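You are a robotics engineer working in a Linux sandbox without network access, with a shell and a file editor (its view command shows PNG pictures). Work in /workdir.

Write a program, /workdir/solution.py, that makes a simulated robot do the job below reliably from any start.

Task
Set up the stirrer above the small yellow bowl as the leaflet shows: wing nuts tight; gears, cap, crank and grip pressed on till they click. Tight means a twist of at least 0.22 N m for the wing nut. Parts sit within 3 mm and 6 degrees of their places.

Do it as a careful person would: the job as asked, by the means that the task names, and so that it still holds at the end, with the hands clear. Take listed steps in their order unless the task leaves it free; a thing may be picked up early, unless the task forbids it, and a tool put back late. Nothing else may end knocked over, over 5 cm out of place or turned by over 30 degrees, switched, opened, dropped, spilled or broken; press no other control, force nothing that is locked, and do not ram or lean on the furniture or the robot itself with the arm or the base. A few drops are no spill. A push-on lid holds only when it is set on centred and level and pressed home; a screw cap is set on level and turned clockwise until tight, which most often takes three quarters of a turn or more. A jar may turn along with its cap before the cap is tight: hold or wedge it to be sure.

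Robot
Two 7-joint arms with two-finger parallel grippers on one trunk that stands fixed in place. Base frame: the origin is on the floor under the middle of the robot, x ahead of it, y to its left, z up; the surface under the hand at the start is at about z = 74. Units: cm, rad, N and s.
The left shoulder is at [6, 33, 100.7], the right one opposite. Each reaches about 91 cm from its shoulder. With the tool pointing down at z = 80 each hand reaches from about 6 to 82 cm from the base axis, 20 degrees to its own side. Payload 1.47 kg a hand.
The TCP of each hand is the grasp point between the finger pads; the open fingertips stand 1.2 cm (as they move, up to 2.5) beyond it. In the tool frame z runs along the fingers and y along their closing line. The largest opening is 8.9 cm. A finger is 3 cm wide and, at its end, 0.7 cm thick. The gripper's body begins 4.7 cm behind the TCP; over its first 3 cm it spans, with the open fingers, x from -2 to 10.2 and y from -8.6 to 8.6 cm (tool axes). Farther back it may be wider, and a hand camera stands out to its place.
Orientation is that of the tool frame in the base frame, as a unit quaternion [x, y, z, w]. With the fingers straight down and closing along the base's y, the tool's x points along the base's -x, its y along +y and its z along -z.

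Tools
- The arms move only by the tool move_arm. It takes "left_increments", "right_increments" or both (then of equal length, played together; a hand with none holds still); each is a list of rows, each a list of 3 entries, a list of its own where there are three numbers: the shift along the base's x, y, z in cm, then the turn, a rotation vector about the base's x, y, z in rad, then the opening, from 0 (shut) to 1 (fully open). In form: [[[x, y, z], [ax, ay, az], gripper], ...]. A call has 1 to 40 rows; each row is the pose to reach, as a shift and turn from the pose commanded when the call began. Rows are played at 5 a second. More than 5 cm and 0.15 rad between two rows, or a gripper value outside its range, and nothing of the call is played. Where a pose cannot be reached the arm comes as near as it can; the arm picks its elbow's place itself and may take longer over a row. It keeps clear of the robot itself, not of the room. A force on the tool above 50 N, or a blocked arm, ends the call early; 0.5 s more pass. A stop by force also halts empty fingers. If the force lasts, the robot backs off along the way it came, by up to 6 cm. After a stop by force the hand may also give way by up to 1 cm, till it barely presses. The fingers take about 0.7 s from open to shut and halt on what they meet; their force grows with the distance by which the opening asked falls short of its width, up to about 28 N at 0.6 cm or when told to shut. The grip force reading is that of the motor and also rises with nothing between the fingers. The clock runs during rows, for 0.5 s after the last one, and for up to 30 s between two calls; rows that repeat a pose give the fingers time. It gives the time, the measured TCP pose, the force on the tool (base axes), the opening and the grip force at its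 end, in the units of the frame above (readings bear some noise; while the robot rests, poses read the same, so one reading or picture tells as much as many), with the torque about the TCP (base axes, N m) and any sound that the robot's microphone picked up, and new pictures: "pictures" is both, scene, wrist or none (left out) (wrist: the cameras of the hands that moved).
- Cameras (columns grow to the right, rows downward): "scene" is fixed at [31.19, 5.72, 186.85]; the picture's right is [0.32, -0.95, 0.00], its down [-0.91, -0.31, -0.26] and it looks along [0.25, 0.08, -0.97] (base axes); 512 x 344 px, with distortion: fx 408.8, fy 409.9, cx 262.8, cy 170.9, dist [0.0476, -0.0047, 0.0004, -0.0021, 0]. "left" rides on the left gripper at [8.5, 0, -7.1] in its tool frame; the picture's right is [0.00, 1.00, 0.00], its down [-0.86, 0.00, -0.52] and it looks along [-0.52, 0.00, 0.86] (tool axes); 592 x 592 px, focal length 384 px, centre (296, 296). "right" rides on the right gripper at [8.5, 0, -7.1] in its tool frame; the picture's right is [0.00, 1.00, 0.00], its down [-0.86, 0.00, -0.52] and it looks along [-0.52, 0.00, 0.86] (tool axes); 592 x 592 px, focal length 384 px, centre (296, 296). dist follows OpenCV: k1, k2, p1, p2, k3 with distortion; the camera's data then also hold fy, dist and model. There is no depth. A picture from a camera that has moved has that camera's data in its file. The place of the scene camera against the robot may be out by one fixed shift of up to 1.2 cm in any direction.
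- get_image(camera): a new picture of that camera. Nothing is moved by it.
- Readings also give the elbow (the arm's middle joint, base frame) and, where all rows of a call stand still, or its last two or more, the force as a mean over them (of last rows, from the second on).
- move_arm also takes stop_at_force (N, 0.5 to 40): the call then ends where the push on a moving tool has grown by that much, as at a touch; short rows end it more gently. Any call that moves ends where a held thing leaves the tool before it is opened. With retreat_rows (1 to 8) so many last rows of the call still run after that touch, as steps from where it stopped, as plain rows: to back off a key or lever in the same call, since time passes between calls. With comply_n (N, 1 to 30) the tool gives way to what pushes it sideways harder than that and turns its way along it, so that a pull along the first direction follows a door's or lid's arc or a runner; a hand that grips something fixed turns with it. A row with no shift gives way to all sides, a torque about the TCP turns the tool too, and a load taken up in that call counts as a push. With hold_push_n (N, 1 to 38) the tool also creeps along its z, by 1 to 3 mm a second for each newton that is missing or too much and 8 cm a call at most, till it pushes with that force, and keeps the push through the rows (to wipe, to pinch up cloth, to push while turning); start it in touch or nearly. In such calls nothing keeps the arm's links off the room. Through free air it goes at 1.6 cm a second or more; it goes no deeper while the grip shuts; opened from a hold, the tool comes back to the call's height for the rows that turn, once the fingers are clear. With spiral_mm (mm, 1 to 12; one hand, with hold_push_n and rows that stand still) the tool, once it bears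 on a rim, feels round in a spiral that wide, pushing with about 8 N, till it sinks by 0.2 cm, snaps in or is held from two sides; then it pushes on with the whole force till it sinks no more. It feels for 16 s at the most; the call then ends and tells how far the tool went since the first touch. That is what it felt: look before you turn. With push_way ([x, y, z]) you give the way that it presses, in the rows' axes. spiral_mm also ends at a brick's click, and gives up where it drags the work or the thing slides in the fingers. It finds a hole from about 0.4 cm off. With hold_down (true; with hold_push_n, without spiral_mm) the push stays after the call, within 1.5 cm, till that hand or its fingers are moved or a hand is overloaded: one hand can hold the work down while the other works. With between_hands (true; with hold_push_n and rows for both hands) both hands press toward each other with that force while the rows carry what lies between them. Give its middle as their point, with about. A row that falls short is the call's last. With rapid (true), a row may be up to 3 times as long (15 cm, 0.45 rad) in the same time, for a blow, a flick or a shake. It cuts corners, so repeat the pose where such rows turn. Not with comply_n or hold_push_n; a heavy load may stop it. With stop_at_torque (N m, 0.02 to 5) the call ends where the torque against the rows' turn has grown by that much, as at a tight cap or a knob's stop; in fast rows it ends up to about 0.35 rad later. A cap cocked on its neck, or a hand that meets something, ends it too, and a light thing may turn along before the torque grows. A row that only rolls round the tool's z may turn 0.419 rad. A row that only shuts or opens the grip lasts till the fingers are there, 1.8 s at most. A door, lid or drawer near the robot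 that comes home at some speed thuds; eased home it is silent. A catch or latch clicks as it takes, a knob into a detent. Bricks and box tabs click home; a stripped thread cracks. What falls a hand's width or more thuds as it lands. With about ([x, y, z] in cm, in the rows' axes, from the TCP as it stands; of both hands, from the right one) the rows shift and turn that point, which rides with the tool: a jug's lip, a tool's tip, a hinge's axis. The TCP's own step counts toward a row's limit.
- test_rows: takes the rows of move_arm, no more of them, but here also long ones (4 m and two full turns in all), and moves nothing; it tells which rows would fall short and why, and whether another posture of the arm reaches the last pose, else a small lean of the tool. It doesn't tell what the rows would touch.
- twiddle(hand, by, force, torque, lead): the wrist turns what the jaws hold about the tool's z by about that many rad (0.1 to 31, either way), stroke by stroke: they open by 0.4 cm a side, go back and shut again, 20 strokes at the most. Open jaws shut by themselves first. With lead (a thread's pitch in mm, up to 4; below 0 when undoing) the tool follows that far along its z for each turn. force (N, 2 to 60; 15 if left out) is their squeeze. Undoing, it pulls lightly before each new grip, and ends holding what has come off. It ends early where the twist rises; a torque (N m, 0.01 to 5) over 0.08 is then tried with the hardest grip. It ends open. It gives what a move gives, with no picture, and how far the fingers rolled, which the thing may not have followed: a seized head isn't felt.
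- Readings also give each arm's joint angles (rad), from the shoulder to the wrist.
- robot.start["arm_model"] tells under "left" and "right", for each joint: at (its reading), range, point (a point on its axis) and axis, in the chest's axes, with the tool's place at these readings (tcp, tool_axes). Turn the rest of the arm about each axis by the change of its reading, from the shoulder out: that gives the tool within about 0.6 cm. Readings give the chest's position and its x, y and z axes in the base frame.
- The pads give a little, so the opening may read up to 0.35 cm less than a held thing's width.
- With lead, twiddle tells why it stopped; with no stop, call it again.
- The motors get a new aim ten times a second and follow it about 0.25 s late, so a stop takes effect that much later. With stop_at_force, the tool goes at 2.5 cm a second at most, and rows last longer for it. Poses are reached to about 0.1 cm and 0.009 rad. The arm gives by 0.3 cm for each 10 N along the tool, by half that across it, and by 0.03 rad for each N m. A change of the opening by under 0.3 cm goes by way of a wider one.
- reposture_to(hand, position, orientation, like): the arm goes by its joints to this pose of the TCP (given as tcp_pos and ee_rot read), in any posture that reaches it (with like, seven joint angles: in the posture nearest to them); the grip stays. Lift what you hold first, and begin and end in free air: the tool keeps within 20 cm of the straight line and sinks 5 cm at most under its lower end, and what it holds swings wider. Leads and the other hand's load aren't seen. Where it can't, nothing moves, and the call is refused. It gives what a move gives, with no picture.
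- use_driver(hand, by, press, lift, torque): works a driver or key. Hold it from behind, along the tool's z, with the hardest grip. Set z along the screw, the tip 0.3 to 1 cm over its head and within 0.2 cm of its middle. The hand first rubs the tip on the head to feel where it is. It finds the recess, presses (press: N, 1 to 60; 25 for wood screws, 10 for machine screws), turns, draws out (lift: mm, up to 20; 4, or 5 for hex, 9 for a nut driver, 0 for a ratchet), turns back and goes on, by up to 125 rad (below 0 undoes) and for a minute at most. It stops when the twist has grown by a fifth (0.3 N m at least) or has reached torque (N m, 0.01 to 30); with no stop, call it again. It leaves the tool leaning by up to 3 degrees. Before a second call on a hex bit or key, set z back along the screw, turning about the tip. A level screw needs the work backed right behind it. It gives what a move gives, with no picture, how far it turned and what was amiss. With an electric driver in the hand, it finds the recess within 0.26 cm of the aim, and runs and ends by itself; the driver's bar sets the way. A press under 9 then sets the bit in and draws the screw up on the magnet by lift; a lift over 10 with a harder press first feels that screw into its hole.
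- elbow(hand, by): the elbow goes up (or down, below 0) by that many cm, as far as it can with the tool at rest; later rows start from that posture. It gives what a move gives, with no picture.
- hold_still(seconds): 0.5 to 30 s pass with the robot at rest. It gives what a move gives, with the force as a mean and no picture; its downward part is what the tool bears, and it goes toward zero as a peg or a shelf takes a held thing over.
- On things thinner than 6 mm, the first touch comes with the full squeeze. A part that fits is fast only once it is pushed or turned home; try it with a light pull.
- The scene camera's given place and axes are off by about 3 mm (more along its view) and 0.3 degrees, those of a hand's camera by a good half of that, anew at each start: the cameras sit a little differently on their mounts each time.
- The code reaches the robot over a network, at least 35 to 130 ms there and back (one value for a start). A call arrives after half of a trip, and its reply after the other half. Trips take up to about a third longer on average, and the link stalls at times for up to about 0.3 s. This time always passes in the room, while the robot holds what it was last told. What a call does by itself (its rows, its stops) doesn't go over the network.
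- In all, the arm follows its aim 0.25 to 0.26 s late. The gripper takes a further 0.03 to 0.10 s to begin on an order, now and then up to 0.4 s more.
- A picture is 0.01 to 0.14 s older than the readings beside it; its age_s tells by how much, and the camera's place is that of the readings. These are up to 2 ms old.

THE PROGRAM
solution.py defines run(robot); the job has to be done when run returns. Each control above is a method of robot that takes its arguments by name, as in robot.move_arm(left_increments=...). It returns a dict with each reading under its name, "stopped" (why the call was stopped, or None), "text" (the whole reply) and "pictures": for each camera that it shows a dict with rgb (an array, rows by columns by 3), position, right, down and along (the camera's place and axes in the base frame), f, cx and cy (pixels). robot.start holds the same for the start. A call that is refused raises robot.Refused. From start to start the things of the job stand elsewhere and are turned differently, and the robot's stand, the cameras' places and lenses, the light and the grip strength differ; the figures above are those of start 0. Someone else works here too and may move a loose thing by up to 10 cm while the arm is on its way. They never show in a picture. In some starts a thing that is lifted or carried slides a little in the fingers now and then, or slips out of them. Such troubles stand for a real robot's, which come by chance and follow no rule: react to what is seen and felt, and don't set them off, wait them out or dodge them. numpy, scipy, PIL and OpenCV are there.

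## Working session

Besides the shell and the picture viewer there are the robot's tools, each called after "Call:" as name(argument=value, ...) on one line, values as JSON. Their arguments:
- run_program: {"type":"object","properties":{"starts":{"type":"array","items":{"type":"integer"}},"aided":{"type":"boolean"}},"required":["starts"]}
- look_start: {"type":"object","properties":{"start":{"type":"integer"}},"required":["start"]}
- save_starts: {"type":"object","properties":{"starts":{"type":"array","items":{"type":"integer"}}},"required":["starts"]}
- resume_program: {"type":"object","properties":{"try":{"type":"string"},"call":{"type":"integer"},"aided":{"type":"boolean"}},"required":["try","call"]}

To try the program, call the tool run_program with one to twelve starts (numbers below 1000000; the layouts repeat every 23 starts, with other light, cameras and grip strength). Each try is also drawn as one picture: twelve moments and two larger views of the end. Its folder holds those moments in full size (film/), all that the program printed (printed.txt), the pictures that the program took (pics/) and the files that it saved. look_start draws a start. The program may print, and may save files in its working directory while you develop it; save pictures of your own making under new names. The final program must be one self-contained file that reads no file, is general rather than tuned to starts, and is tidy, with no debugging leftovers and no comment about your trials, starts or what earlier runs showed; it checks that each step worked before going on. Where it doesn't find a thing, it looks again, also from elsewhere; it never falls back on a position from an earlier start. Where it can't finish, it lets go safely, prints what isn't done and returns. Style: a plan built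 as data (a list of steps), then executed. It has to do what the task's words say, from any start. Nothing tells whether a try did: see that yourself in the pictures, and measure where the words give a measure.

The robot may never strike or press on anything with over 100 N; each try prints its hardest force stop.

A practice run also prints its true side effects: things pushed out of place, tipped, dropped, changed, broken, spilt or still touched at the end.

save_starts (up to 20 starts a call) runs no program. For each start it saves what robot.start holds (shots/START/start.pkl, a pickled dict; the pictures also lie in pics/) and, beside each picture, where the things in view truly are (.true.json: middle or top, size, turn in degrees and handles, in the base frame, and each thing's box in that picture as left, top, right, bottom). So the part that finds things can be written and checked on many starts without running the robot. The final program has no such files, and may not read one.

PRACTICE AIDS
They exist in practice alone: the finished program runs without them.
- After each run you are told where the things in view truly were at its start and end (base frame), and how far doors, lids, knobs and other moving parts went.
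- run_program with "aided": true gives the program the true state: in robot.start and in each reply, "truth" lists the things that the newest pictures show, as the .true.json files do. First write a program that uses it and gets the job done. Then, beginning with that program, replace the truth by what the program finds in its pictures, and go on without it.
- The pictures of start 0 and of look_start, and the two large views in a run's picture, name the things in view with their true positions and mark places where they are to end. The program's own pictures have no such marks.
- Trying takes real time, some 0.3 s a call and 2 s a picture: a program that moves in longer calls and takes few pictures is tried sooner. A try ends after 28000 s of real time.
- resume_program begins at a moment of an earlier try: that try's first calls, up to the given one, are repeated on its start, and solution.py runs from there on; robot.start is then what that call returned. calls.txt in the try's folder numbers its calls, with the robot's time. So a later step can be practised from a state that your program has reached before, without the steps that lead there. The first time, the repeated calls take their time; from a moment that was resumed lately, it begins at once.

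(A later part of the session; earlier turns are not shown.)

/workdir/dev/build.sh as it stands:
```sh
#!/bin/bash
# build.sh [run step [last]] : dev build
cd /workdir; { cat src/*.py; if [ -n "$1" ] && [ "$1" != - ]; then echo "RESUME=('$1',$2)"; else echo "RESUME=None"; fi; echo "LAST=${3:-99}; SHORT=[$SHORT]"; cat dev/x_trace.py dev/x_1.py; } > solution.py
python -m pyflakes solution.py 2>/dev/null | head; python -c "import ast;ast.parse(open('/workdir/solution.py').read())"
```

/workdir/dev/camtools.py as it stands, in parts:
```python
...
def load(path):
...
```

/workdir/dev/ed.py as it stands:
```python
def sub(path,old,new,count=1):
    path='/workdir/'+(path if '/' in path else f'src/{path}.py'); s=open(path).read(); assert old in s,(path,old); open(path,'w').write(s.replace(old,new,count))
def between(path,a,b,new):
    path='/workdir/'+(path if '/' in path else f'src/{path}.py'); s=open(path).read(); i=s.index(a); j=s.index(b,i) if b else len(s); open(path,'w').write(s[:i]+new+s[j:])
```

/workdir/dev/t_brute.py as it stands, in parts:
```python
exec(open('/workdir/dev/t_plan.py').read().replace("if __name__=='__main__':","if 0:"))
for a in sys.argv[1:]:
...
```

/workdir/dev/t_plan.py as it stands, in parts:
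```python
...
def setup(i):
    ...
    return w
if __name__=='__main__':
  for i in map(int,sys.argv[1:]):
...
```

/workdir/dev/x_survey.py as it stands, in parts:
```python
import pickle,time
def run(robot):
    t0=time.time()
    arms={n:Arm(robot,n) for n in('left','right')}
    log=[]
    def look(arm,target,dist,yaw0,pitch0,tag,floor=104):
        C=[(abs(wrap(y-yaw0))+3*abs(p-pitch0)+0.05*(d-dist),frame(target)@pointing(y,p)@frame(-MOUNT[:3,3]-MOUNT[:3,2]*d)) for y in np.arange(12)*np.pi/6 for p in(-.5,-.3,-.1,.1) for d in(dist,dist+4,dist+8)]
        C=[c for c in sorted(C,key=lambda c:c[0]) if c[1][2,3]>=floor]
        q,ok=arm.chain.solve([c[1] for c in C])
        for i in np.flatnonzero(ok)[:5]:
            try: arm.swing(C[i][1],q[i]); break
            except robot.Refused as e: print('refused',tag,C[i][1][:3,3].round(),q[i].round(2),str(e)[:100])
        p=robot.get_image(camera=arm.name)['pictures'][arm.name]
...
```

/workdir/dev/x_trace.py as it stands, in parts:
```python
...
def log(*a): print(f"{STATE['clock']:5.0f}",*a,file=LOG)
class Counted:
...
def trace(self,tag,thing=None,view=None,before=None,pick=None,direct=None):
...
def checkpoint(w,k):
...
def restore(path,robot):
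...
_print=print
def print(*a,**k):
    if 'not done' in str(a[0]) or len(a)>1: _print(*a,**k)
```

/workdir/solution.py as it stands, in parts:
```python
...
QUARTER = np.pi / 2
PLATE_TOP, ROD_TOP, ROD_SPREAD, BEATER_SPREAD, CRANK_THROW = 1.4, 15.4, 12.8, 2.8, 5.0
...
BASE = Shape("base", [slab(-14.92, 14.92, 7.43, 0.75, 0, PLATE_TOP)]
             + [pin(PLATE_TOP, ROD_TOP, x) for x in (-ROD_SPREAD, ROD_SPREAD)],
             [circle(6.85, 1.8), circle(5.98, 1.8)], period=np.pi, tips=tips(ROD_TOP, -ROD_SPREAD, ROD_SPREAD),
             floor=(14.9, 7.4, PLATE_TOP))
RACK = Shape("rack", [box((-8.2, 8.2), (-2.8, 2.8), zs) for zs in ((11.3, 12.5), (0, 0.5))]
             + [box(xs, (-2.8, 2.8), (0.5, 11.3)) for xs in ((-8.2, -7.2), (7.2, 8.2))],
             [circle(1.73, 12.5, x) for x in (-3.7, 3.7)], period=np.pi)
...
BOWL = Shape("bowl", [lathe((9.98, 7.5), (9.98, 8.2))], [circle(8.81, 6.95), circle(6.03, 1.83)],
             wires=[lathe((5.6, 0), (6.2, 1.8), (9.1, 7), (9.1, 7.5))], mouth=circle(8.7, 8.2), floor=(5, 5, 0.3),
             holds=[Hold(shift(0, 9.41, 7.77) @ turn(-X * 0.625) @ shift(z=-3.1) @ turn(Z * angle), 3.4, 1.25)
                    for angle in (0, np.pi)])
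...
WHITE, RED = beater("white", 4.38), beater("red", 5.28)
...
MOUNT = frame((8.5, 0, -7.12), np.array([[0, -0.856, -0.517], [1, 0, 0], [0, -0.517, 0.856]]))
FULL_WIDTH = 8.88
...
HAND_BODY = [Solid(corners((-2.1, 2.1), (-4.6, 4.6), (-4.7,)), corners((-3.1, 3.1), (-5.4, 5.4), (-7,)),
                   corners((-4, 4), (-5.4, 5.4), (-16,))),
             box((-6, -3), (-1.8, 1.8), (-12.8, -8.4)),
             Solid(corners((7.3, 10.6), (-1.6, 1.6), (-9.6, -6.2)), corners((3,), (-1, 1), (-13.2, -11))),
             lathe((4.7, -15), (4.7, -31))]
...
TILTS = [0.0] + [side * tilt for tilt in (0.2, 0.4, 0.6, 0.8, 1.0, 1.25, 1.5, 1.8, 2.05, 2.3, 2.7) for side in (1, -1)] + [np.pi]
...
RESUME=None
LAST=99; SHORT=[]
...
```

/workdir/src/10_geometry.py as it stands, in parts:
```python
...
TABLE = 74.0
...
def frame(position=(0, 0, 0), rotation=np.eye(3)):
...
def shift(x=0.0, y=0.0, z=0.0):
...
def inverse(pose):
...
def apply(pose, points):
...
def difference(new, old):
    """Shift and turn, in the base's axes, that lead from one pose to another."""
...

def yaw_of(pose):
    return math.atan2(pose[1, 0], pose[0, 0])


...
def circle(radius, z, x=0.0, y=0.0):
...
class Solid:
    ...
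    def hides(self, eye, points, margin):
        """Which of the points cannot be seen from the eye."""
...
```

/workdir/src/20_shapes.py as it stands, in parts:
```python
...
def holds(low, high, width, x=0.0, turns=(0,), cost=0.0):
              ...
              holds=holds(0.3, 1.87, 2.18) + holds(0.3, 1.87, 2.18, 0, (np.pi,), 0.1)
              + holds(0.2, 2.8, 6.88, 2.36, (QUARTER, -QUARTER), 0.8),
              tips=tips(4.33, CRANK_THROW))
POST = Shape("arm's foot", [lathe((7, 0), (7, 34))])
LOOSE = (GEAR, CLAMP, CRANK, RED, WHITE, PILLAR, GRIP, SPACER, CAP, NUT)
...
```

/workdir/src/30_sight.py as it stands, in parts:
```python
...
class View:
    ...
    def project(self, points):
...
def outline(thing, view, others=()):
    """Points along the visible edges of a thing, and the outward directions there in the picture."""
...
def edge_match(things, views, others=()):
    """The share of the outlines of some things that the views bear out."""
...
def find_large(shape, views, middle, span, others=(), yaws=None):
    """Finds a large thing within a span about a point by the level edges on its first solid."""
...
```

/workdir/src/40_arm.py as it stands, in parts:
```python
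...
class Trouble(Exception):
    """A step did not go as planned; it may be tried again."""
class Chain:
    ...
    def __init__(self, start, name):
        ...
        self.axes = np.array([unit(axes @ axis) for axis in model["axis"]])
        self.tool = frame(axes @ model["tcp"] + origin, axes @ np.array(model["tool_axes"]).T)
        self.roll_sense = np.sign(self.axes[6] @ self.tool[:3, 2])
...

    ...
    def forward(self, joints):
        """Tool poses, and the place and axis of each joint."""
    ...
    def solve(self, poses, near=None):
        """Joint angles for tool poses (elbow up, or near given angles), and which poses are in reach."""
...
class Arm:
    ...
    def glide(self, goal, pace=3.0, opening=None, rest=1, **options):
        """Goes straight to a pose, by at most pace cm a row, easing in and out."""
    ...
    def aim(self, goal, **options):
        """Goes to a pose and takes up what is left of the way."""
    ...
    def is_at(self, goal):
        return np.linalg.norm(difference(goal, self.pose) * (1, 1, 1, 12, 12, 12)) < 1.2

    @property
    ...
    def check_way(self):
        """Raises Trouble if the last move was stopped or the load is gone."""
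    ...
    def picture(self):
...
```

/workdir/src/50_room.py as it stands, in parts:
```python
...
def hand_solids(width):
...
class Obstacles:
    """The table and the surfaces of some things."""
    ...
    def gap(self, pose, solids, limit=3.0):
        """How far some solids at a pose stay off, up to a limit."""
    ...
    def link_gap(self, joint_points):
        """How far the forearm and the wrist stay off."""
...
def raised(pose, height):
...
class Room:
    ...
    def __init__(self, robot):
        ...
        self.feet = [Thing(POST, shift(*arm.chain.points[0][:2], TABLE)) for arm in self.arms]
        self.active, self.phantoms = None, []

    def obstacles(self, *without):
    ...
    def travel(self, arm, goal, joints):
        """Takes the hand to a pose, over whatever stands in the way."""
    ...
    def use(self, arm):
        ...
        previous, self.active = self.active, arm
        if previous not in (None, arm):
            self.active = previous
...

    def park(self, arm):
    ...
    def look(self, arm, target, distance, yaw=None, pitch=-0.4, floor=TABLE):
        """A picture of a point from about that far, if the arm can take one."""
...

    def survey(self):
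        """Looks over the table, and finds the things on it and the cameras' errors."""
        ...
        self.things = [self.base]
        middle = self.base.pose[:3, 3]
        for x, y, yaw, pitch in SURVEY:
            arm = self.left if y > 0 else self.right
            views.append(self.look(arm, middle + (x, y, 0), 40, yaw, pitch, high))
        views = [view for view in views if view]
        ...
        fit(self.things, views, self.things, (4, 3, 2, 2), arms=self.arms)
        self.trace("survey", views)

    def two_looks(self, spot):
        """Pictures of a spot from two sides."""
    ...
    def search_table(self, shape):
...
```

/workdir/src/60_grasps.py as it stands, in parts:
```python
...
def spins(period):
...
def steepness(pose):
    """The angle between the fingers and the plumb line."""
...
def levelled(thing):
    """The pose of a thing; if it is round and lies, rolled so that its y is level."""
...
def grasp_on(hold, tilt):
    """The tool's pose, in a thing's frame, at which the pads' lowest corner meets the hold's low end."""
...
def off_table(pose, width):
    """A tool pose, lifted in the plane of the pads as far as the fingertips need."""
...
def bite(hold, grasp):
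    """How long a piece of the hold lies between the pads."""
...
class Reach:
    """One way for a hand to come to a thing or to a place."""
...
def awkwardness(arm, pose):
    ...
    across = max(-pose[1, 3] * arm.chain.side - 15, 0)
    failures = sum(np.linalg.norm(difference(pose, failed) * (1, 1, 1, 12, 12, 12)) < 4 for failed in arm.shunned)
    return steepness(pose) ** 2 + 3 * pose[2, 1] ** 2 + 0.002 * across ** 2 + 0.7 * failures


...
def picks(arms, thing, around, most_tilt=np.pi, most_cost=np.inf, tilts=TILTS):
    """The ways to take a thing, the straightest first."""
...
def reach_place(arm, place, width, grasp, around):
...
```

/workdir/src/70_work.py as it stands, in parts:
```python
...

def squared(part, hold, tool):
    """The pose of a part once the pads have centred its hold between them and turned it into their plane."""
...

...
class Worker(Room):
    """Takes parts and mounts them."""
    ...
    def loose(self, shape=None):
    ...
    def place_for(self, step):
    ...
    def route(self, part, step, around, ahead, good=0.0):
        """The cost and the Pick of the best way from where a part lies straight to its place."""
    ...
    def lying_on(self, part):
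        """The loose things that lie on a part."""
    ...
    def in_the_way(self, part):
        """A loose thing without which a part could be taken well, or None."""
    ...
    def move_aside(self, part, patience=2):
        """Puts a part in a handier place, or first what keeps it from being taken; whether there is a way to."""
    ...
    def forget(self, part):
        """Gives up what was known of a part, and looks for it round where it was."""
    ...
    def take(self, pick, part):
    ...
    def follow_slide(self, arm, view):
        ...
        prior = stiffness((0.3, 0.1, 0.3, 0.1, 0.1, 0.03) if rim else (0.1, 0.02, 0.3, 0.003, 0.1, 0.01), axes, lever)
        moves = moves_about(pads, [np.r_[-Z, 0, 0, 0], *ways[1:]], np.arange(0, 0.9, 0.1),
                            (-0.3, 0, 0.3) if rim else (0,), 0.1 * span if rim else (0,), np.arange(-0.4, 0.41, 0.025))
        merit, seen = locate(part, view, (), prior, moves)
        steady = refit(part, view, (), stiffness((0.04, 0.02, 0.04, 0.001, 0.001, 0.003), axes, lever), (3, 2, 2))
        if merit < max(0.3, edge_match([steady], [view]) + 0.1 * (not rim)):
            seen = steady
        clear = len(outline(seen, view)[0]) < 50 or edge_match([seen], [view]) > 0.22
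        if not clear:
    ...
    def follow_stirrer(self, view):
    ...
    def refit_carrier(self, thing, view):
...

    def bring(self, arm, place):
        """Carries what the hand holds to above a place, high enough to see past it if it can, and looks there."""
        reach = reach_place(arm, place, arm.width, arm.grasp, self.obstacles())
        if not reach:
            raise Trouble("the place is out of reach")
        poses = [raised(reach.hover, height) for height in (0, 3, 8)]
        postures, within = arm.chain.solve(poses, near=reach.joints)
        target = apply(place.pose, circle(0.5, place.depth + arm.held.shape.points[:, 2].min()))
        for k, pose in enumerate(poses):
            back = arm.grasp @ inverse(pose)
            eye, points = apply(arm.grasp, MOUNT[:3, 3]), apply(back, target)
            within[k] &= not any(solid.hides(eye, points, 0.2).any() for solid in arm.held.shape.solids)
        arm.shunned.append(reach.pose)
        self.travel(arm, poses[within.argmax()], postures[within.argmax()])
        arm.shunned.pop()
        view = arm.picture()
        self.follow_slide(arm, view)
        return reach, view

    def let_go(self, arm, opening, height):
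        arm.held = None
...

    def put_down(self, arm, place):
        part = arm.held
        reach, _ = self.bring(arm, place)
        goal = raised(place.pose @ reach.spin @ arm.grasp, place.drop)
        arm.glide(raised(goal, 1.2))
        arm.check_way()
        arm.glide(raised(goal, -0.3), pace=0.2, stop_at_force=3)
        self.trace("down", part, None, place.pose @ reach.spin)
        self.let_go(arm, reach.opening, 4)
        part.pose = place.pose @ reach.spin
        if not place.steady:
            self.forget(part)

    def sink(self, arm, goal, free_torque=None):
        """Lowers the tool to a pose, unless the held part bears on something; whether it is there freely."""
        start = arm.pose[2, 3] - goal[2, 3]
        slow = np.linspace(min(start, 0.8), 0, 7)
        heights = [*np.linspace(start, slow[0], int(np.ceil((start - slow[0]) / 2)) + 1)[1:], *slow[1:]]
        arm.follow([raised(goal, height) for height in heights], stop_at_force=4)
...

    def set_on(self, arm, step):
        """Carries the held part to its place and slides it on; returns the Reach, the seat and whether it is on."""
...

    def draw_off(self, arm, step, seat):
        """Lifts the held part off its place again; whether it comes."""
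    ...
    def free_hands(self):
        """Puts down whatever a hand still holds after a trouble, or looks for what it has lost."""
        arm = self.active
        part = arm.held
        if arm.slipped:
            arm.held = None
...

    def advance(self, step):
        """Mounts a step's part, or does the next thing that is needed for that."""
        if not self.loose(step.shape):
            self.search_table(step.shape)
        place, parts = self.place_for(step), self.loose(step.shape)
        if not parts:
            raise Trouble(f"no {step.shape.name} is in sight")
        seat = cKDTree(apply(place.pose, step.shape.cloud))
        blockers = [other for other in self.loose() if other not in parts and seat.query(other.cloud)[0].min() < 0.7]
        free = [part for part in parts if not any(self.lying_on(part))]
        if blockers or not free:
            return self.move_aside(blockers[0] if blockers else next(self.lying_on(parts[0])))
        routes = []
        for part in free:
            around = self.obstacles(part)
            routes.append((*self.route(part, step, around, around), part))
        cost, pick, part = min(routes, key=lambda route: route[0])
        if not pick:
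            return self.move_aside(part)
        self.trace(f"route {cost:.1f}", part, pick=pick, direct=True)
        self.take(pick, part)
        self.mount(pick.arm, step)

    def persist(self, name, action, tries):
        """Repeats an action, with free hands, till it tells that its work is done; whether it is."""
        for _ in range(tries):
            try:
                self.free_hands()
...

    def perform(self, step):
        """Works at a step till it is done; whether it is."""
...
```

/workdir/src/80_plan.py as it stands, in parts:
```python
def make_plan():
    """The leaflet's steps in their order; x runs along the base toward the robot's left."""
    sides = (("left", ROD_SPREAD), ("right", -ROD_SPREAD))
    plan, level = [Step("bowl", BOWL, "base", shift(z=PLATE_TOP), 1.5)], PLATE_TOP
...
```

```bash
cd /workdir; export OMP_NUM_THREADS=1 OPENBLAS_NUM_THREADS=1; cat > /tmp/e.py <<'E'
from ed import *
sub('70_work','np.arange(0, 0.9, 0.1),\n','np.arange(-0.5, 0.9, 0.1),\n')
sub('70_work','''        if merit < max(0.3, edge_match([steady], [view]) + 0.1 * (not rim)):
            seen = steady
''','''        doubtful = merit < edge_match([steady], [view]) + 0.1 or apart(seen, steady, view) < 2
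        if merit < 0.3 or doubtful and not rim:
            seen = steady
''')
sub('70_work','''def squared(''','''def apart(one, other, view):
    """How many pixels lie, on average, between two fits of a thing."""
    points = outline(other, view)[0]
    gaps = view.project(apply(one.pose @ inverse(other.pose), points)) - view.project(points)
    return np.linalg.norm(gaps, axis=1).sum() / max(len(points), 1)


def squared(''')
between('70_work','    def bring(','    def let_go(','''    def bring(self, arm, place):
        """Carries what the hand holds to above a place, high enough to see past it if it can; returns the Reach."""
        reach = reach_place(arm, place, arm.width, arm.grasp, self.obstacles())
        if not reach:
            raise Trouble("the place is out of reach")
        poses = [raised(reach.hover, height) for height in (0, 3, 8)]
        postures, within = arm.chain.solve(poses, near=reach.joints)
        target = apply(place.pose, circle(0.5, place.depth + arm.held.shape.points[:, 2].min()))
        for k, pose in enumerate(poses):
            back = arm.grasp @ inverse(pose)
            eye, points = apply(arm.grasp, MOUNT[:3, 3]), apply(back, target)
            within[k] &= not any(solid.hides(eye, points, 0.2).any() for solid in arm.held.shape.solids)
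        arm.shunned.append(reach.pose)
        self.travel(arm, poses[within.argmax()], postures[within.argmax()])
        arm.shunned.pop()
        return reach

''')
between('70_work','    def put_down(','    def sink(','''    def put_down(self, arm, place):
        """Lowers the held part on a place till it bears; if it has moved much in the fingers, looks where it lies."""
        part, grasp = arm.held, arm.grasp
        reach = self.bring(arm, place)
        known = self.follow_slide(arm, arm.picture()) and alike(arm.grasp, grasp)
        goal = raised(place.pose @ reach.spin @ (arm.grasp if known else grasp), place.drop)
        if known:
            arm.glide(raised(goal, 1.2))
            arm.check_way()
        arm.glide(raised(goal, -0.3), pace=0.2, stop_at_force=3)
        self.trace("down", part, None, place.pose @ reach.spin)
        known &= abs(arm.pose[2, 3] - goal[2, 3]) < 0.7 and not arm.slipped
        self.let_go(arm, reach.opening, 4)
        part.pose = place.pose @ reach.spin
        if not (known and place.steady):
            self.forget(part)

''')
sub('10_geometry','''def yaw_of(''','''def alike(one, other, margin=1.5):
    """Whether two poses are within a margin in cm, with turns counted at 12 cm."""
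    return np.linalg.norm(difference(one, other) * (1, 1, 1, 12, 12, 12)) < margin


def yaw_of(''')
sub('40_arm','''        return np.linalg.norm(difference(goal, self.pose) * (1, 1, 1, 12, 12, 12)) < 1.2
''','''        return alike(goal, self.pose, 1.2)
''')
sub('60_grasps','np.linalg.norm(difference(pose, failed) * (1, 1, 1, 12, 12, 12)) < 4 for','alike(pose, failed, 4) for')
between('70_work','    def set_on(','    def draw_off(','''    def line_up(self, arm, step):
        """Carries the held part to above its place, till neither has moved on the way; returns the Reach."""
        for _ in range(4):
            place, grasp = self.place_for(step), arm.grasp
            reach = self.bring(arm, place)
            view = arm.picture()
            if not self.follow_slide(arm, view):
                raise Trouble(f"the {step.name} has moved in the fingers")
            if not self.follow_stirrer(view):
                self.find_base_again()
            elif alike(self.place_for(step).pose, place.pose) and alike(inverse(arm.grasp), inverse(grasp), 2.5):
                self.refit_carrier(self.mounted[step.carrier], view)
                return reach
        raise Trouble(f"the place of the {step.name} is not clear")

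    def set_on(self, arm, step):
        """Carries the held part to its place and slides it on; returns the Reach, the seat and whether it is on."""
        reach = self.line_up(arm, step)
        seat = self.mounted[step.carrier].pose @ step.seat @ reach.spin
        above = raised(seat @ arm.grasp, step.depth + 0.4)
        arm.glide(raised(above, 2), rest=0)
        arm.check_way()
        arm.aim(above, pace=0.5, stop_at_force=6)
        self.trace("above", arm.held, None, raised(seat, step.depth + 0.4))
        if arm.stopped and not arm.slipped and arm.pose[2, 3] > above[2, 3] + 0.7:
            raise Trouble(f"something is in the way of the {step.name}")
        on = not arm.slipped and self.slide_on(arm, step, seat)
        return reach, seat, on and (step.finish != "press" or arm.snapped or self.press(arm, seat))

''')
between('70_work','    def advance(','    def persist(','''    def advance(self, step):
        """Mounts a step's part, or does the next thing that is needed for that."""
        if not self.loose(step.shape):
            self.search_table(step.shape)
        place, parts = self.place_for(step), self.loose(step.shape)
        if not parts:
            self.phantoms.clear()
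            raise Trouble(f"no {step.shape.name} is in sight")
        seat = cKDTree(apply(place.pose, step.shape.cloud))
        blockers = [other for other in self.loose() if other not in parts and seat.query(other.cloud)[0].min() < 0.7]
        free = [part for part in parts if not any(self.lying_on(part))]
        if not blockers and free:
            routes = []
            for part in free:
                around = self.obstacles(part)
                routes.append((*self.route(part, step, around, around), part))
            cost, pick, part = min(routes, key=lambda route: route[0])
            if pick:
                self.trace(f"route {cost:.1f}", part, pick=pick, direct=True)
                self.take(pick, part)
                return self.mount(pick.arm, step)
        first = blockers or free or list(self.lying_on(parts[0]))
        if not any(map(self.move_aside, first)):
            self.forget(first[0])
            raise Trouble(f"there is no way to take the {first[0].shape.name}")

''')
sub('70_work','''                self.move_aside(part)
                return False
''','''                if self.move_aside(part):
                    return False
''')
between('70_work','    def perform(','','''    def prepare(self):
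        """Finds the things and clears the stirrer's site; whether the work can begin."""
        if self.persist("survey", self.survey, 3):
            self.mounted["base"] = self.base
            self.persist("clearing", self.clear_site, 8)
        return bool(self.mounted)

    def perform(self, step):
        """Works at a step till it is done; whether it is."""
        return self.persist(step.name, lambda: self.advance(step) or step.name in self.mounted, 16)

    def withdraw(self):
        """Puts down what is still held, and takes the working hand clear."""
        arm = self.active
        if not self.persist("withdrawing", lambda: self.park(arm) or True, 3) and arm.held:
            arm.glide(raised(arm.pose, TABLE + 3 - arm.pose[2, 3]), pace=0.5, stop_at_force=3)
            self.let_go(arm, FULL_WIDTH, 10)


''')
sub('70_work','''        arm = self.active
        part = arm.held
        if arm.slipped:''','''        arm = self.active
        part = arm.held
        if arm.slipped:''')
sub('50_room','self.active, self.phantoms = None, []','self.active, self.phantoms = self.right, []')
sub('50_room','if previous not in (None, arm):','if previous is not arm:')
between('50_room','    def survey(','''        middle = self.base''','''    def find_base(self):
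        """Looks for the stirrer's base from high up, at one part of the table after another; returns the view of it."""
        for x, y in (55, 20), (55, -15), (55, 50), (70, 20):
            view = self.look(self.left if y > 0 else self.right, (x, y, TABLE), 48, 0.5, -0.3, TABLE + 30)
            self.base = view and find_large(BASE, [view], (x, y), (25, 25))
            self.trace(f"base {edge_match([self.base], [view]):.2f}")
            if view and edge_match([self.base], [view]) > 0.25:
                return view
        raise Trouble("the base is not in sight")

    def survey(self):
        """Looks over the table, and finds the things on it and the cameras' errors."""
        for arm in self.arms:
            arm.glide(raised(arm.pose, TABLE + 36 - arm.pose[2, 3]), rest=0)
        self.things = []
        views, self.things = [self.find_base()], [self.base]
''')
sub('50_room','40, yaw, pitch, high))','40, yaw, pitch, TABLE + 30))')
sub('50_room','''        self.trace("survey", views)
''','''        self.trace("survey", views)
        return True
''')
open('src/80_plan.py','a').write('''def run(robot):
    plan = make_plan()
    worker = Worker(robot, plan)
    if worker.prepare():
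        for step in plan:
            if not worker.perform(step):
                break
    worker.withdraw()
    left = [step.name for step in plan if step.name not in worker.mounted]
    print("not done: " + ", ".join(left) if left else "the stirrer is set up")
''')
sub('80_plan','''

def make_plan''','''def make_plan''') if open('src/80_plan.py').read().startswith('\n') else None
E
PYTHONPATH=dev python /tmp/e.py; head -3 src/80_plan.py; tail -5 src/70_work.py; tail -16 src/80_plan.py
cat > dev/x_1.py <<'E'
def layout(robot):
    P={i:pickle.load(open(f'/workdir/dev/pos.pkl','rb'))[i] for i in range(23)}
    return min(P,key=lambda i:np.linalg.norm(np.subtract(P[i],robot.start['left_tcp_pos']+robot.start['right_tcp_pos'])))
_run,_perform=run,Worker.perform
def perform(w,step):
    k=w.plan.index(step); STATE['step']=step.name; checkpoint(w,k)
    return k<LAST and _perform(w,step)
Worker.perform=perform
def run(robot):
    robot=Counted(robot)
    try:
        if not RESUME: return _run(robot)
        w=restore(f'/workdir/runs/{RESUME[0]}/cp{RESUME[1]:02d}.pkl',robot); pickle.dump({a.name:a.camera_offset for a in w.arms},open('offsets.pkl','wb'))
        for step in w.plan[RESUME[1]:]:
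            if not w.perform(step): print('not done',step.name); break
        w.withdraw()
    except Exception as e:
        log('!!',traceback.format_exc()[-900:]); _print('CRASH',repr(e))
E
sed -i "s/if 'not done' in str(a\[0\]) or len(a)>1:/if 'not done' in str(a[0]) or 'set up' in str(a[0]) or len(a)>1:/" dev/x_trace.py; dev/build.sh
```

```text
def make_plan():
    """The leaflet's steps in their order; x runs along the base toward the robot's left."""
    sides = (("left", ROD_SPREAD), ("right", -ROD_SPREAD))
        if not self.persist("withdrawing", lambda: self.park(arm) or True, 3) and arm.held:
            arm.glide(raised(arm.pose, TABLE + 3 - arm.pose[2, 3]), pace=0.5, stop_at_force=3)
            self.let_go(arm, FULL_WIDTH, 10)


        Step("right gear", GEAR, "red beater", shift(z=1.4), 3.88, "press", 0.5),
        Step("cap", CAP, "white beater", shift(z=3.4), 0.98, "press", 0.5),
        Step("crank", CRANK, "red beater", shift(z=3.4) @ turn(Z * np.pi), 1.88, "press", 0.5),
        Step("grip", GRIP, "crank", shift(CRANK_THROW, 0, 2.8), 1.53, "press", 0.5)]


def run(robot):
    plan = make_plan()
    worker = Worker(robot, plan)
    if worker.prepare():
        for step in plan:
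            if not worker.perform(step):
                break
    worker.withdraw()
    left = [step.name for step in plan if step.name not in worker.mounted]
    print("not done: " + ", ".join(left) if left else "the stirrer is set up")
```

```bash
cd /workdir; export OMP_NUM_THREADS=1 OPENBLAS_NUM_THREADS=1; (python dev/t_plan.py 0 3 18 > /tmp/o1 &  python dev/t_plan.py 9 21 2 6 > /tmp/o2; wait); cat /tmp/o1 /tmp/o2
```

```text
0: [bow1l 0.6c1.5/0.6c1.6]15s [bri1l 0.8c1.7/0.8c0.9]3s [win1r 0.0c1.1/0.0c0.1*[50  0]][win0l 0.0c0.1/0.0c0.0]2s [win0r 0.0c0.0/0.0c0.1*[50  0]][win0l 0.0c0.1/0.0c0.2]2s !!there is no way to take the white beater!!FAIL10s [cra1r 0.1c0.2/0.1c0.1*[47  0]][cra1l 0.2c0.3/0.2c0.2]2s total 46s
3: [red2l 0.6c1.9/0.2c0.2*[56 72]][bow0l 0.6c1.5/0.6c1.5]18s [whi0l 0.9c1.2/0.6c0.4]1s [red0l 0.3c0.4/1.3c1.9]2s [cra1l 1.1c1.9/1.1c1.7*[32 -6]][cra0l 0.2c0.4/0.2c0.3]3s total 33s
18: [bow1l 0.6c1.5/0.6c1.6]7s [win0l 0.4c0.5/0.4c0.3*[47 -6]][win0l 0.0c0.1/0.0c0.1]2s [whi0l 0.2c0.3/1.3c2.0]2s [red0l 0.4c1.0/0.4c0.5*[50 57]][red0l 0.5c0.5/1.0c1.2]5s !!there is no way to take the crank!!FAIL3s total 26s
9: [whi4l 0.3c2.9/0.0c0.2*[44 33]][bow0l 0.6c1.5/0.6c1.5]12s [red0l 0.5c0.8/1.0c1.2]3s [cra0r 0.2c0.2/0.3c0.4*[42 -8]][cra0l 0.2c0.2/0.2c0.2]2s total 31s
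21: [red4l 0.3c2.8/0.3c0.2*[38 72]][bow1l 0.6c1.5/0.6c1.5]13s [whi0l 0.1c0.1/0.0c0.1*[38 54]][bri1l 0.8c1.5/0.8c0.8]4s [cra2r 0.2c1.0!glide/1.2c2.0*[33 -7]][cap0l 0.0c0.1/0.0c0.0]3s !!there is no way to take the crank!!FAIL0s total 35s
2: [bri0l 0.0c0.1/0.0c0.1*[65 66]][bow1l 0.6c1.5/0.6c1.5]9s [whi2l 0.4c0.9/0.3c0.4*[35 63]][whi0l 0.7c0.6/0.8c0.8]5s total 24s
6: [bow1l 0.6c1.5/0.6c1.6]6s [whi0l 0.2c0.1/0.3c0.3*[38 63]][bri1l 0.8c1.4!glide/0.8c1.0]5s [red1l 0.3c1.0/1.5c3.4]3s total 27s
```

```bash
cd /workdir; export OMP_NUM_THREADS=1 OPENBLAS_NUM_THREADS=1; cat > /tmp/t.py <<'E'
exec(open('/workdir/dev/t_plan.py').read().replace("if __name__=='__main__':","if 0:"))
def probe(i,name,arm,hs,tilts):
    w=setup(i); part=[t for t in w.things if t.shape.name.startswith(name)][0]; arm=getattr(w,arm); R=[]
    around=w.obstacles(part); pose=levelled(part); own=Obstacles([part])
    for h in hs:
      hold=part.shape.holds[h]
      for tilt in tilts:
        for k,spin in enumerate(spins(part.shape.period)):
            t=pose@spin@grasp_on(hold,tilt)
            if steepness(t)>1.15 or abs(t[2,1])>.56: continue
            t=off_table(t,hold.width); b=bite(hold,inverse(pose@spin)@t); q,ok=arm.chain.solve(t)
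            if not ok[0]: continue
            o=hold.width+.8; g=min(around.gap(raised(t@shift(z=-b),.8),hand_solids(o),1) for b in(0,2,5,9))
            R.append((g,h,tilt,k,b,around.gap(t,hand_solids(o),1),own.gap(t,hand_solids(o),1),around.link_gap(arm.chain.forward(q)[1][0]),q[0,6],q[0,3]))
    R.sort(reverse=True); print('g h tilt spin bite gap0 own link q7 q4'); print(np.array(R[:8]).round(2))
probe(0,'white','left',[3,4],np.arange(-1.5,1.5,.06))
probe(18,'crank','right',[0,1,2,3],TILTS)
E
python /tmp/t.py; H=50 N=3 python dev/v_det.py 18:crank
```

```text
g h tilt spin bite gap0 own link q7 q4
[[ 0.47  4.    0.96  0.    2.1   0.22  0.22 -0.76  0.58  0.71]
 [ 0.4   4.    0.84 23.    1.12  0.24  0.24 -1.22  0.73  0.66]
 [ 0.3   4.    1.08  1.    1.35 -0.08  0.24 -0.54  0.37  0.7 ]
 [ 0.    4.    0.9   0.    2.03 -0.2   0.22 -1.62  0.65  0.85]
 [-0.27  4.    0.78 23.    1.05  0.24  0.24 -2.1   0.82  0.81]
 [-0.27  3.    1.08 23.    2.79 -0.22 -0.05  0.01  0.61  0.65]
 [-0.35  3.    1.2   0.    3.15 -0.46  0.02  0.19  0.48  0.68]
 [-0.36  4.    1.02  1.    1.27 -0.57  0.24 -1.18  0.4   0.86]]
g h tilt spin bite gap0 own link q7 q4
[[ 0.76  2.   -1.    0.    0.91  0.2   0.2   6.29 -2.68  1.33]
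 [ 0.71  3.    0.8   0.    0.97  0.23  0.23  8.28  0.48  1.52]
 [ 0.71  2.   -0.8   0.    0.97  0.23  0.23  8.28 -2.66  1.52]
 [ 0.64  3.    0.4   0.    0.84  0.2   0.28  8.12  0.74  1.79]
 [ 0.64  2.   -0.4   0.    0.84  0.2   0.28  8.12 -2.4   1.79]
 [ 0.54  3.    0.6   0.    0.84  0.2   0.26  9.76  0.56  1.67]
 [ 0.54  2.   -0.6   0.    0.84  0.2   0.26  9.76 -2.58  1.67]
 [ 0.45  3.    0.2   0.    1.04  0.2   0.29  6.11  1.07  1.87]]
```

View /workdir/pics/a.png

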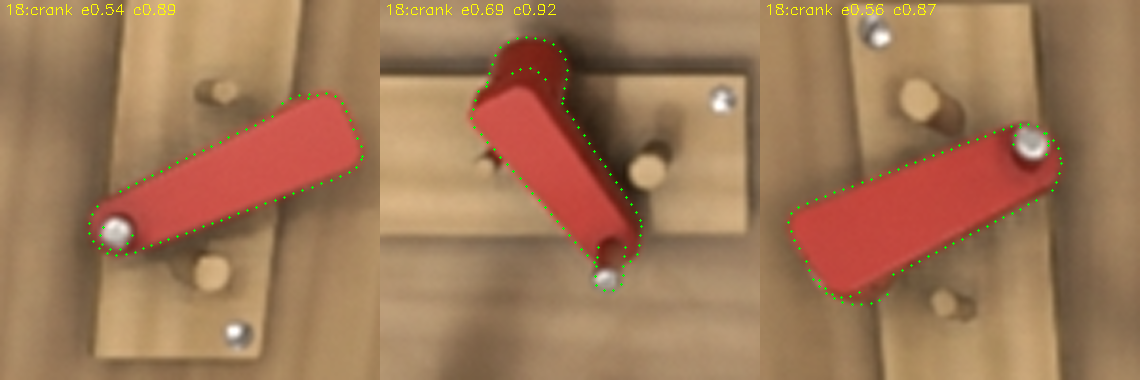

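```bash
cd /workdir; export OMP_NUM_THREADS=1 OPENBLAS_NUM_THREADS=1; cat > /tmp/t.py <<'E'
exec(open('/workdir/dev/t_plan.py').read().replace("if __name__=='__main__':","if 0:"))
w=setup(0); a=w.left; part=[t for t in w.things if t.shape is WHITE][0]
t=off_table(levelled(part)@grasp_on(WHITE.holds[4],.96),2.3); q,ok=a.chain.solve(t); P,pts,ax=a.chain.forward(q)
print(q); print(apply(inverse(P[0]),pts[0])); print(ax[0]@P[0][:3,:3]); print(pts[0])
r=[t for t in w.things if t.shape is RACK][0]; print(r.pose[:3,3],yaw_of(r.pose)); print([Obstacles([r]).gap(t,[s]) for s in HAND_BODY])
E
python /tmp/t.py; ls runs/021_start30/film | head -20
```

```text
[[-0.139  1.314 -0.099  0.705 -0.204  0.656  0.582]]
[[-54.163 -30.148 -58.623]
 [-54.163 -30.148 -58.623]
 [-28.371 -17.783 -52.282]
 [-29.672 -17.664 -47.197]
 [ -6.343  -4.186 -24.68 ]
 [ -6.343  -4.186 -24.68 ]
 [ -0.      0.001 -14.98 ]]
[[-0.501  0.     0.865]
 [ 0.378 -0.9    0.219]
 [-0.88  -0.422 -0.216]
 [ 0.404 -0.906  0.124]
 [-0.509 -0.335 -0.793]
 [ 0.55  -0.835  0.   ]
 [ 0.    -0.    -1.   ]]
[[  5.997  33.002 100.7  ]
 [  5.997  33.002 100.7  ]
 [ 34.059  36.936 108.143]
 [ 35.306  37.63  103.091]
 [ 68.953  43.968  95.302]
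 [ 68.953  43.968  95.302]
 [ 79.882  46.257  90.089]]
[71.963 44.038 73.994] 1.5709627906981873
[np.float64(0.23784615181578328), np.float64(0.6983880867479926), np.float64(3.0), np.float64(1.592679477861818)]
00_0s.png
01_26s.png
02_95s.png
03_121s.png
04_154s.png
05_220s.png
06_279s.png
07_386s.png
08_483s.png
09_599s.png
10_828s.png
11_892s.png
```

View /workdir/runs/021_start30/film.png

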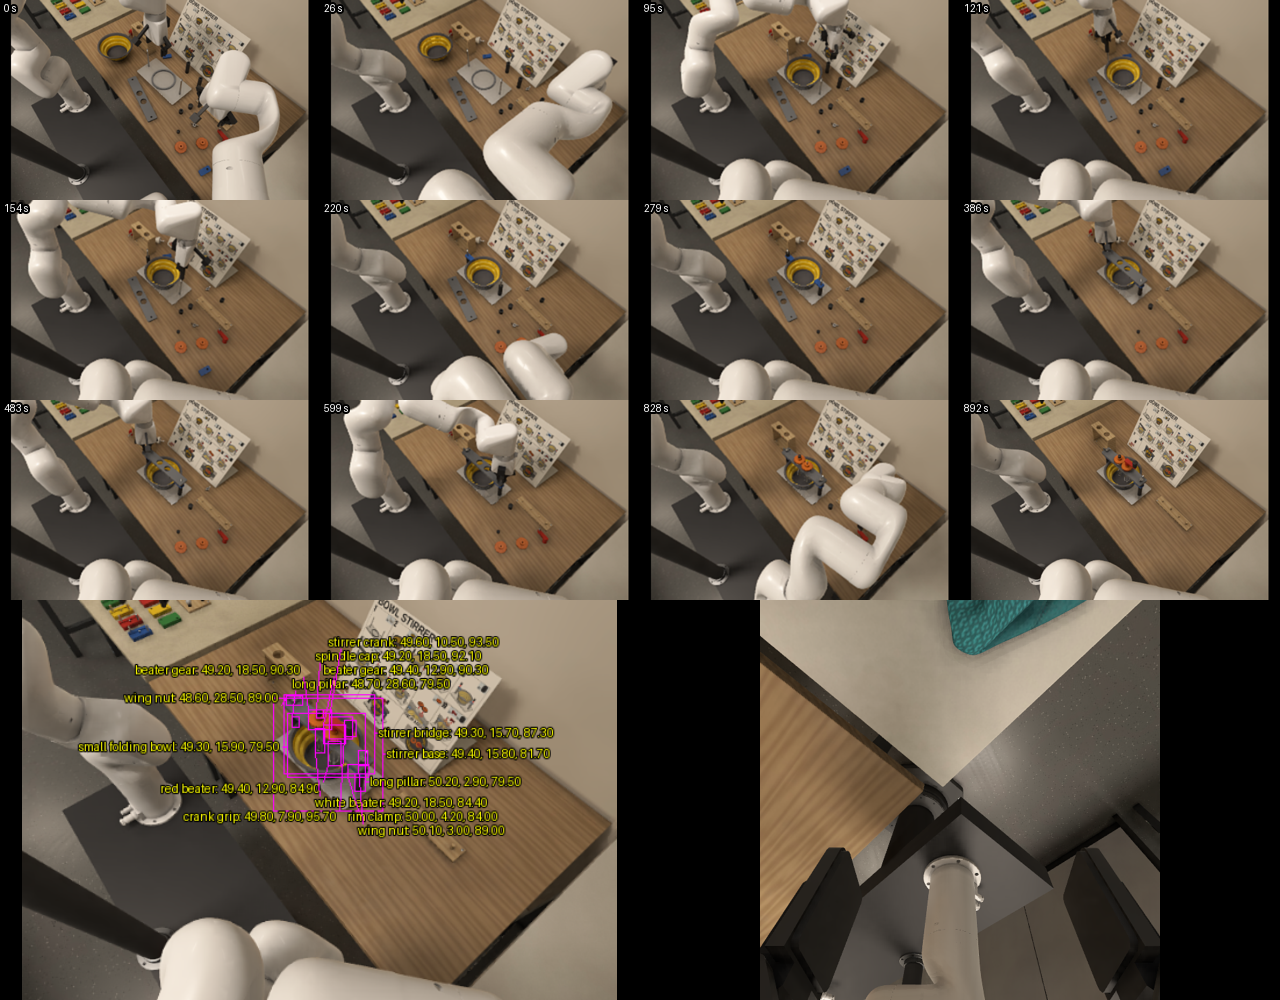

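```bash
cd /workdir; export OMP_NUM_THREADS=1 OPENBLAS_NUM_THREADS=1; cat > /tmp/e.py <<'E'
from ed import *
sub('40_arm','''        self.tool = frame(axes @ model''','''        self.points[6] += self.axes[6] * (self.axes[6] @ (self.points[5] - self.points[6]))
        self.tool = frame(axes @ model''')
sub('20_shapes','''              + holds(0.2, 2.8, 6.88, 2.36, (QUARTER, -QUARTER), 0.8),''','''              + holds(0.2, 2.8, 6.88, 2.36, (QUARTER, -QUARTER), 0.8)
              + holds(1.6, 2.8, 6.88, 2.36, (QUARTER, -QUARTER), MAKESHIFT + 0.3)
              + holds(3.0, 4.33, 0.78, CRANK_THROW, (0, np.pi), LAST_RESORT),''')
E
PYTHONPATH=dev python /tmp/e.py; (python dev/t_plan.py 0  > /tmp/o1 &  python dev/t_plan.py 18 > /tmp/o2; wait); cat /tmp/o1 /tmp/o2; dev/build.sh
```

```text
0: [bow1l 0.6c1.5/0.6c1.6]16s [bri1l 0.8c1.7/0.8c0.9]3s [win1r 0.0c1.1/0.0c0.1*[50  0]][win0l 0.0c0.1/0.0c0.0]2s [win0r 0.0c0.0/0.0c0.1*[50  0]][win0l 0.0c0.1/0.0c0.2]2s [whi4l 0.5c3.6/0.5c0.5*[50 42]][whi0l 0.7c0.6/0.8c0.8]14s [cra1r 0.1c0.2/0.1c0.1*[47  0]][cra1l 0.2c0.3/0.2c0.2]3s total 51s
18: [bow1l 0.6c1.5/0.6c1.6]4s [win0l 0.4c0.5/0.4c0.3*[47 -6]][win0l 0.0c0.1/0.0c0.1]2s [whi0l 0.2c0.3/1.3c2.0]2s [red0l 0.4c1.0/0.4c0.5*[50 57]][red0l 0.5c0.5/1.0c1.2]5s [gri0l 0.0c0.1/0.0c0.0*[50 60]][gri0l 0.0c0.0/0.0c0.0*[50 60]][gri0l 0.0c0.0/0.0c0.0*[50 60]][gri0l 0.0c0.0/0.0c0.0*[50 60]][gri0l 0.0c0.0/0.0c0.0*[50 60]][gri0l 0.0c0.0/0.0c0.0*[50 60]]!!FAIL18s total 37s
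```

```bash
cd /workdir; export OMP_NUM_THREADS=1 OPENBLAS_NUM_THREADS=1; cat > /tmp/e.py <<'E'
from ed import *
between('70_work','    def in_the_way(','    def move_aside(','''    def in_the_way(self, part):
        """A loose thing that keeps a part from being taken well, or None."""
        def is_free(*without):
            return any(picks(self.arms, part, self.obstacles(part, *without), most_cost=LAST_RESORT))

        tree = cKDTree(part.cloud)
        near = [] if is_free() else sorted(self.loose(), key=lambda other: tree.query(other.cloud)[0].min())[1:4]
        return next((other for other in near if other.shape is not BOWL and is_free(other)), None)

''')
E
PYTHONPATH=dev python /tmp/e.py; (python dev/t_plan.py 12 1  > /tmp/o1 &  python dev/t_plan.py 18 5 > /tmp/o2; wait); cat /tmp/o1 /tmp/o2; dev/build.sh
```

```text
12: [bow1l 0.6c1.5/0.6c1.5]8s !!there is no way to take the wing nut!!FAIL3s [bri1l 0.8c1.4/0.8c0.8]2s !!there is no way to take the wing nut!!FAIL3s [whi3l 0.0c1.1/0.0c0.2*[38 54]][whi0l 0.7c0.6/0.8c0.8]5s total 35s
1: [bow1l 0.6c1.6/0.6c1.5]4s !glide[pil0l 0.4c0.6/0.4c0.3]3s [win0l 0.0c1.1/0.0c0.1]1s [whi0l 0.6c0.7/1.0c1.2]3s [red2l 0.4c1.0/0.4c0.5*[44 36]][red0l 0.5c0.6/1.0c1.2]7s total 27s
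18: [bow1l 0.6c1.5/0.6c1.6]4s [win0l 0.4c0.5/0.4c0.3*[47 -6]][win0l 0.0c0.1/0.0c0.1]2s [whi0l 0.2c0.3/1.3c2.0]2s [red0l 0.4c1.0/0.4c0.5*[50 57]][red0l 0.5c0.5/1.0c1.2]5s [cra6r 0.1c2.6/0.1c0.3*[47 -3]][cra1l 0.2c0.3/0.2c0.2]3s total 23s
5: [bow0l 0.6c1.6/0.6c1.5]3s [win0l 0.4c0.2/0.4c0.3*[ 38 -12]][win0l 0.0c0.1/0.0c0.0]2s [whi0l 0.5c0.4/1.0c1.1]3s [red1l 0.3c0.8/1.3c1.9]2s [cra3l 0.3c1.0/1.3c3.6*[32 66]][cra1l 0.5c0.4/0.4c0.3]4s total 23s
```

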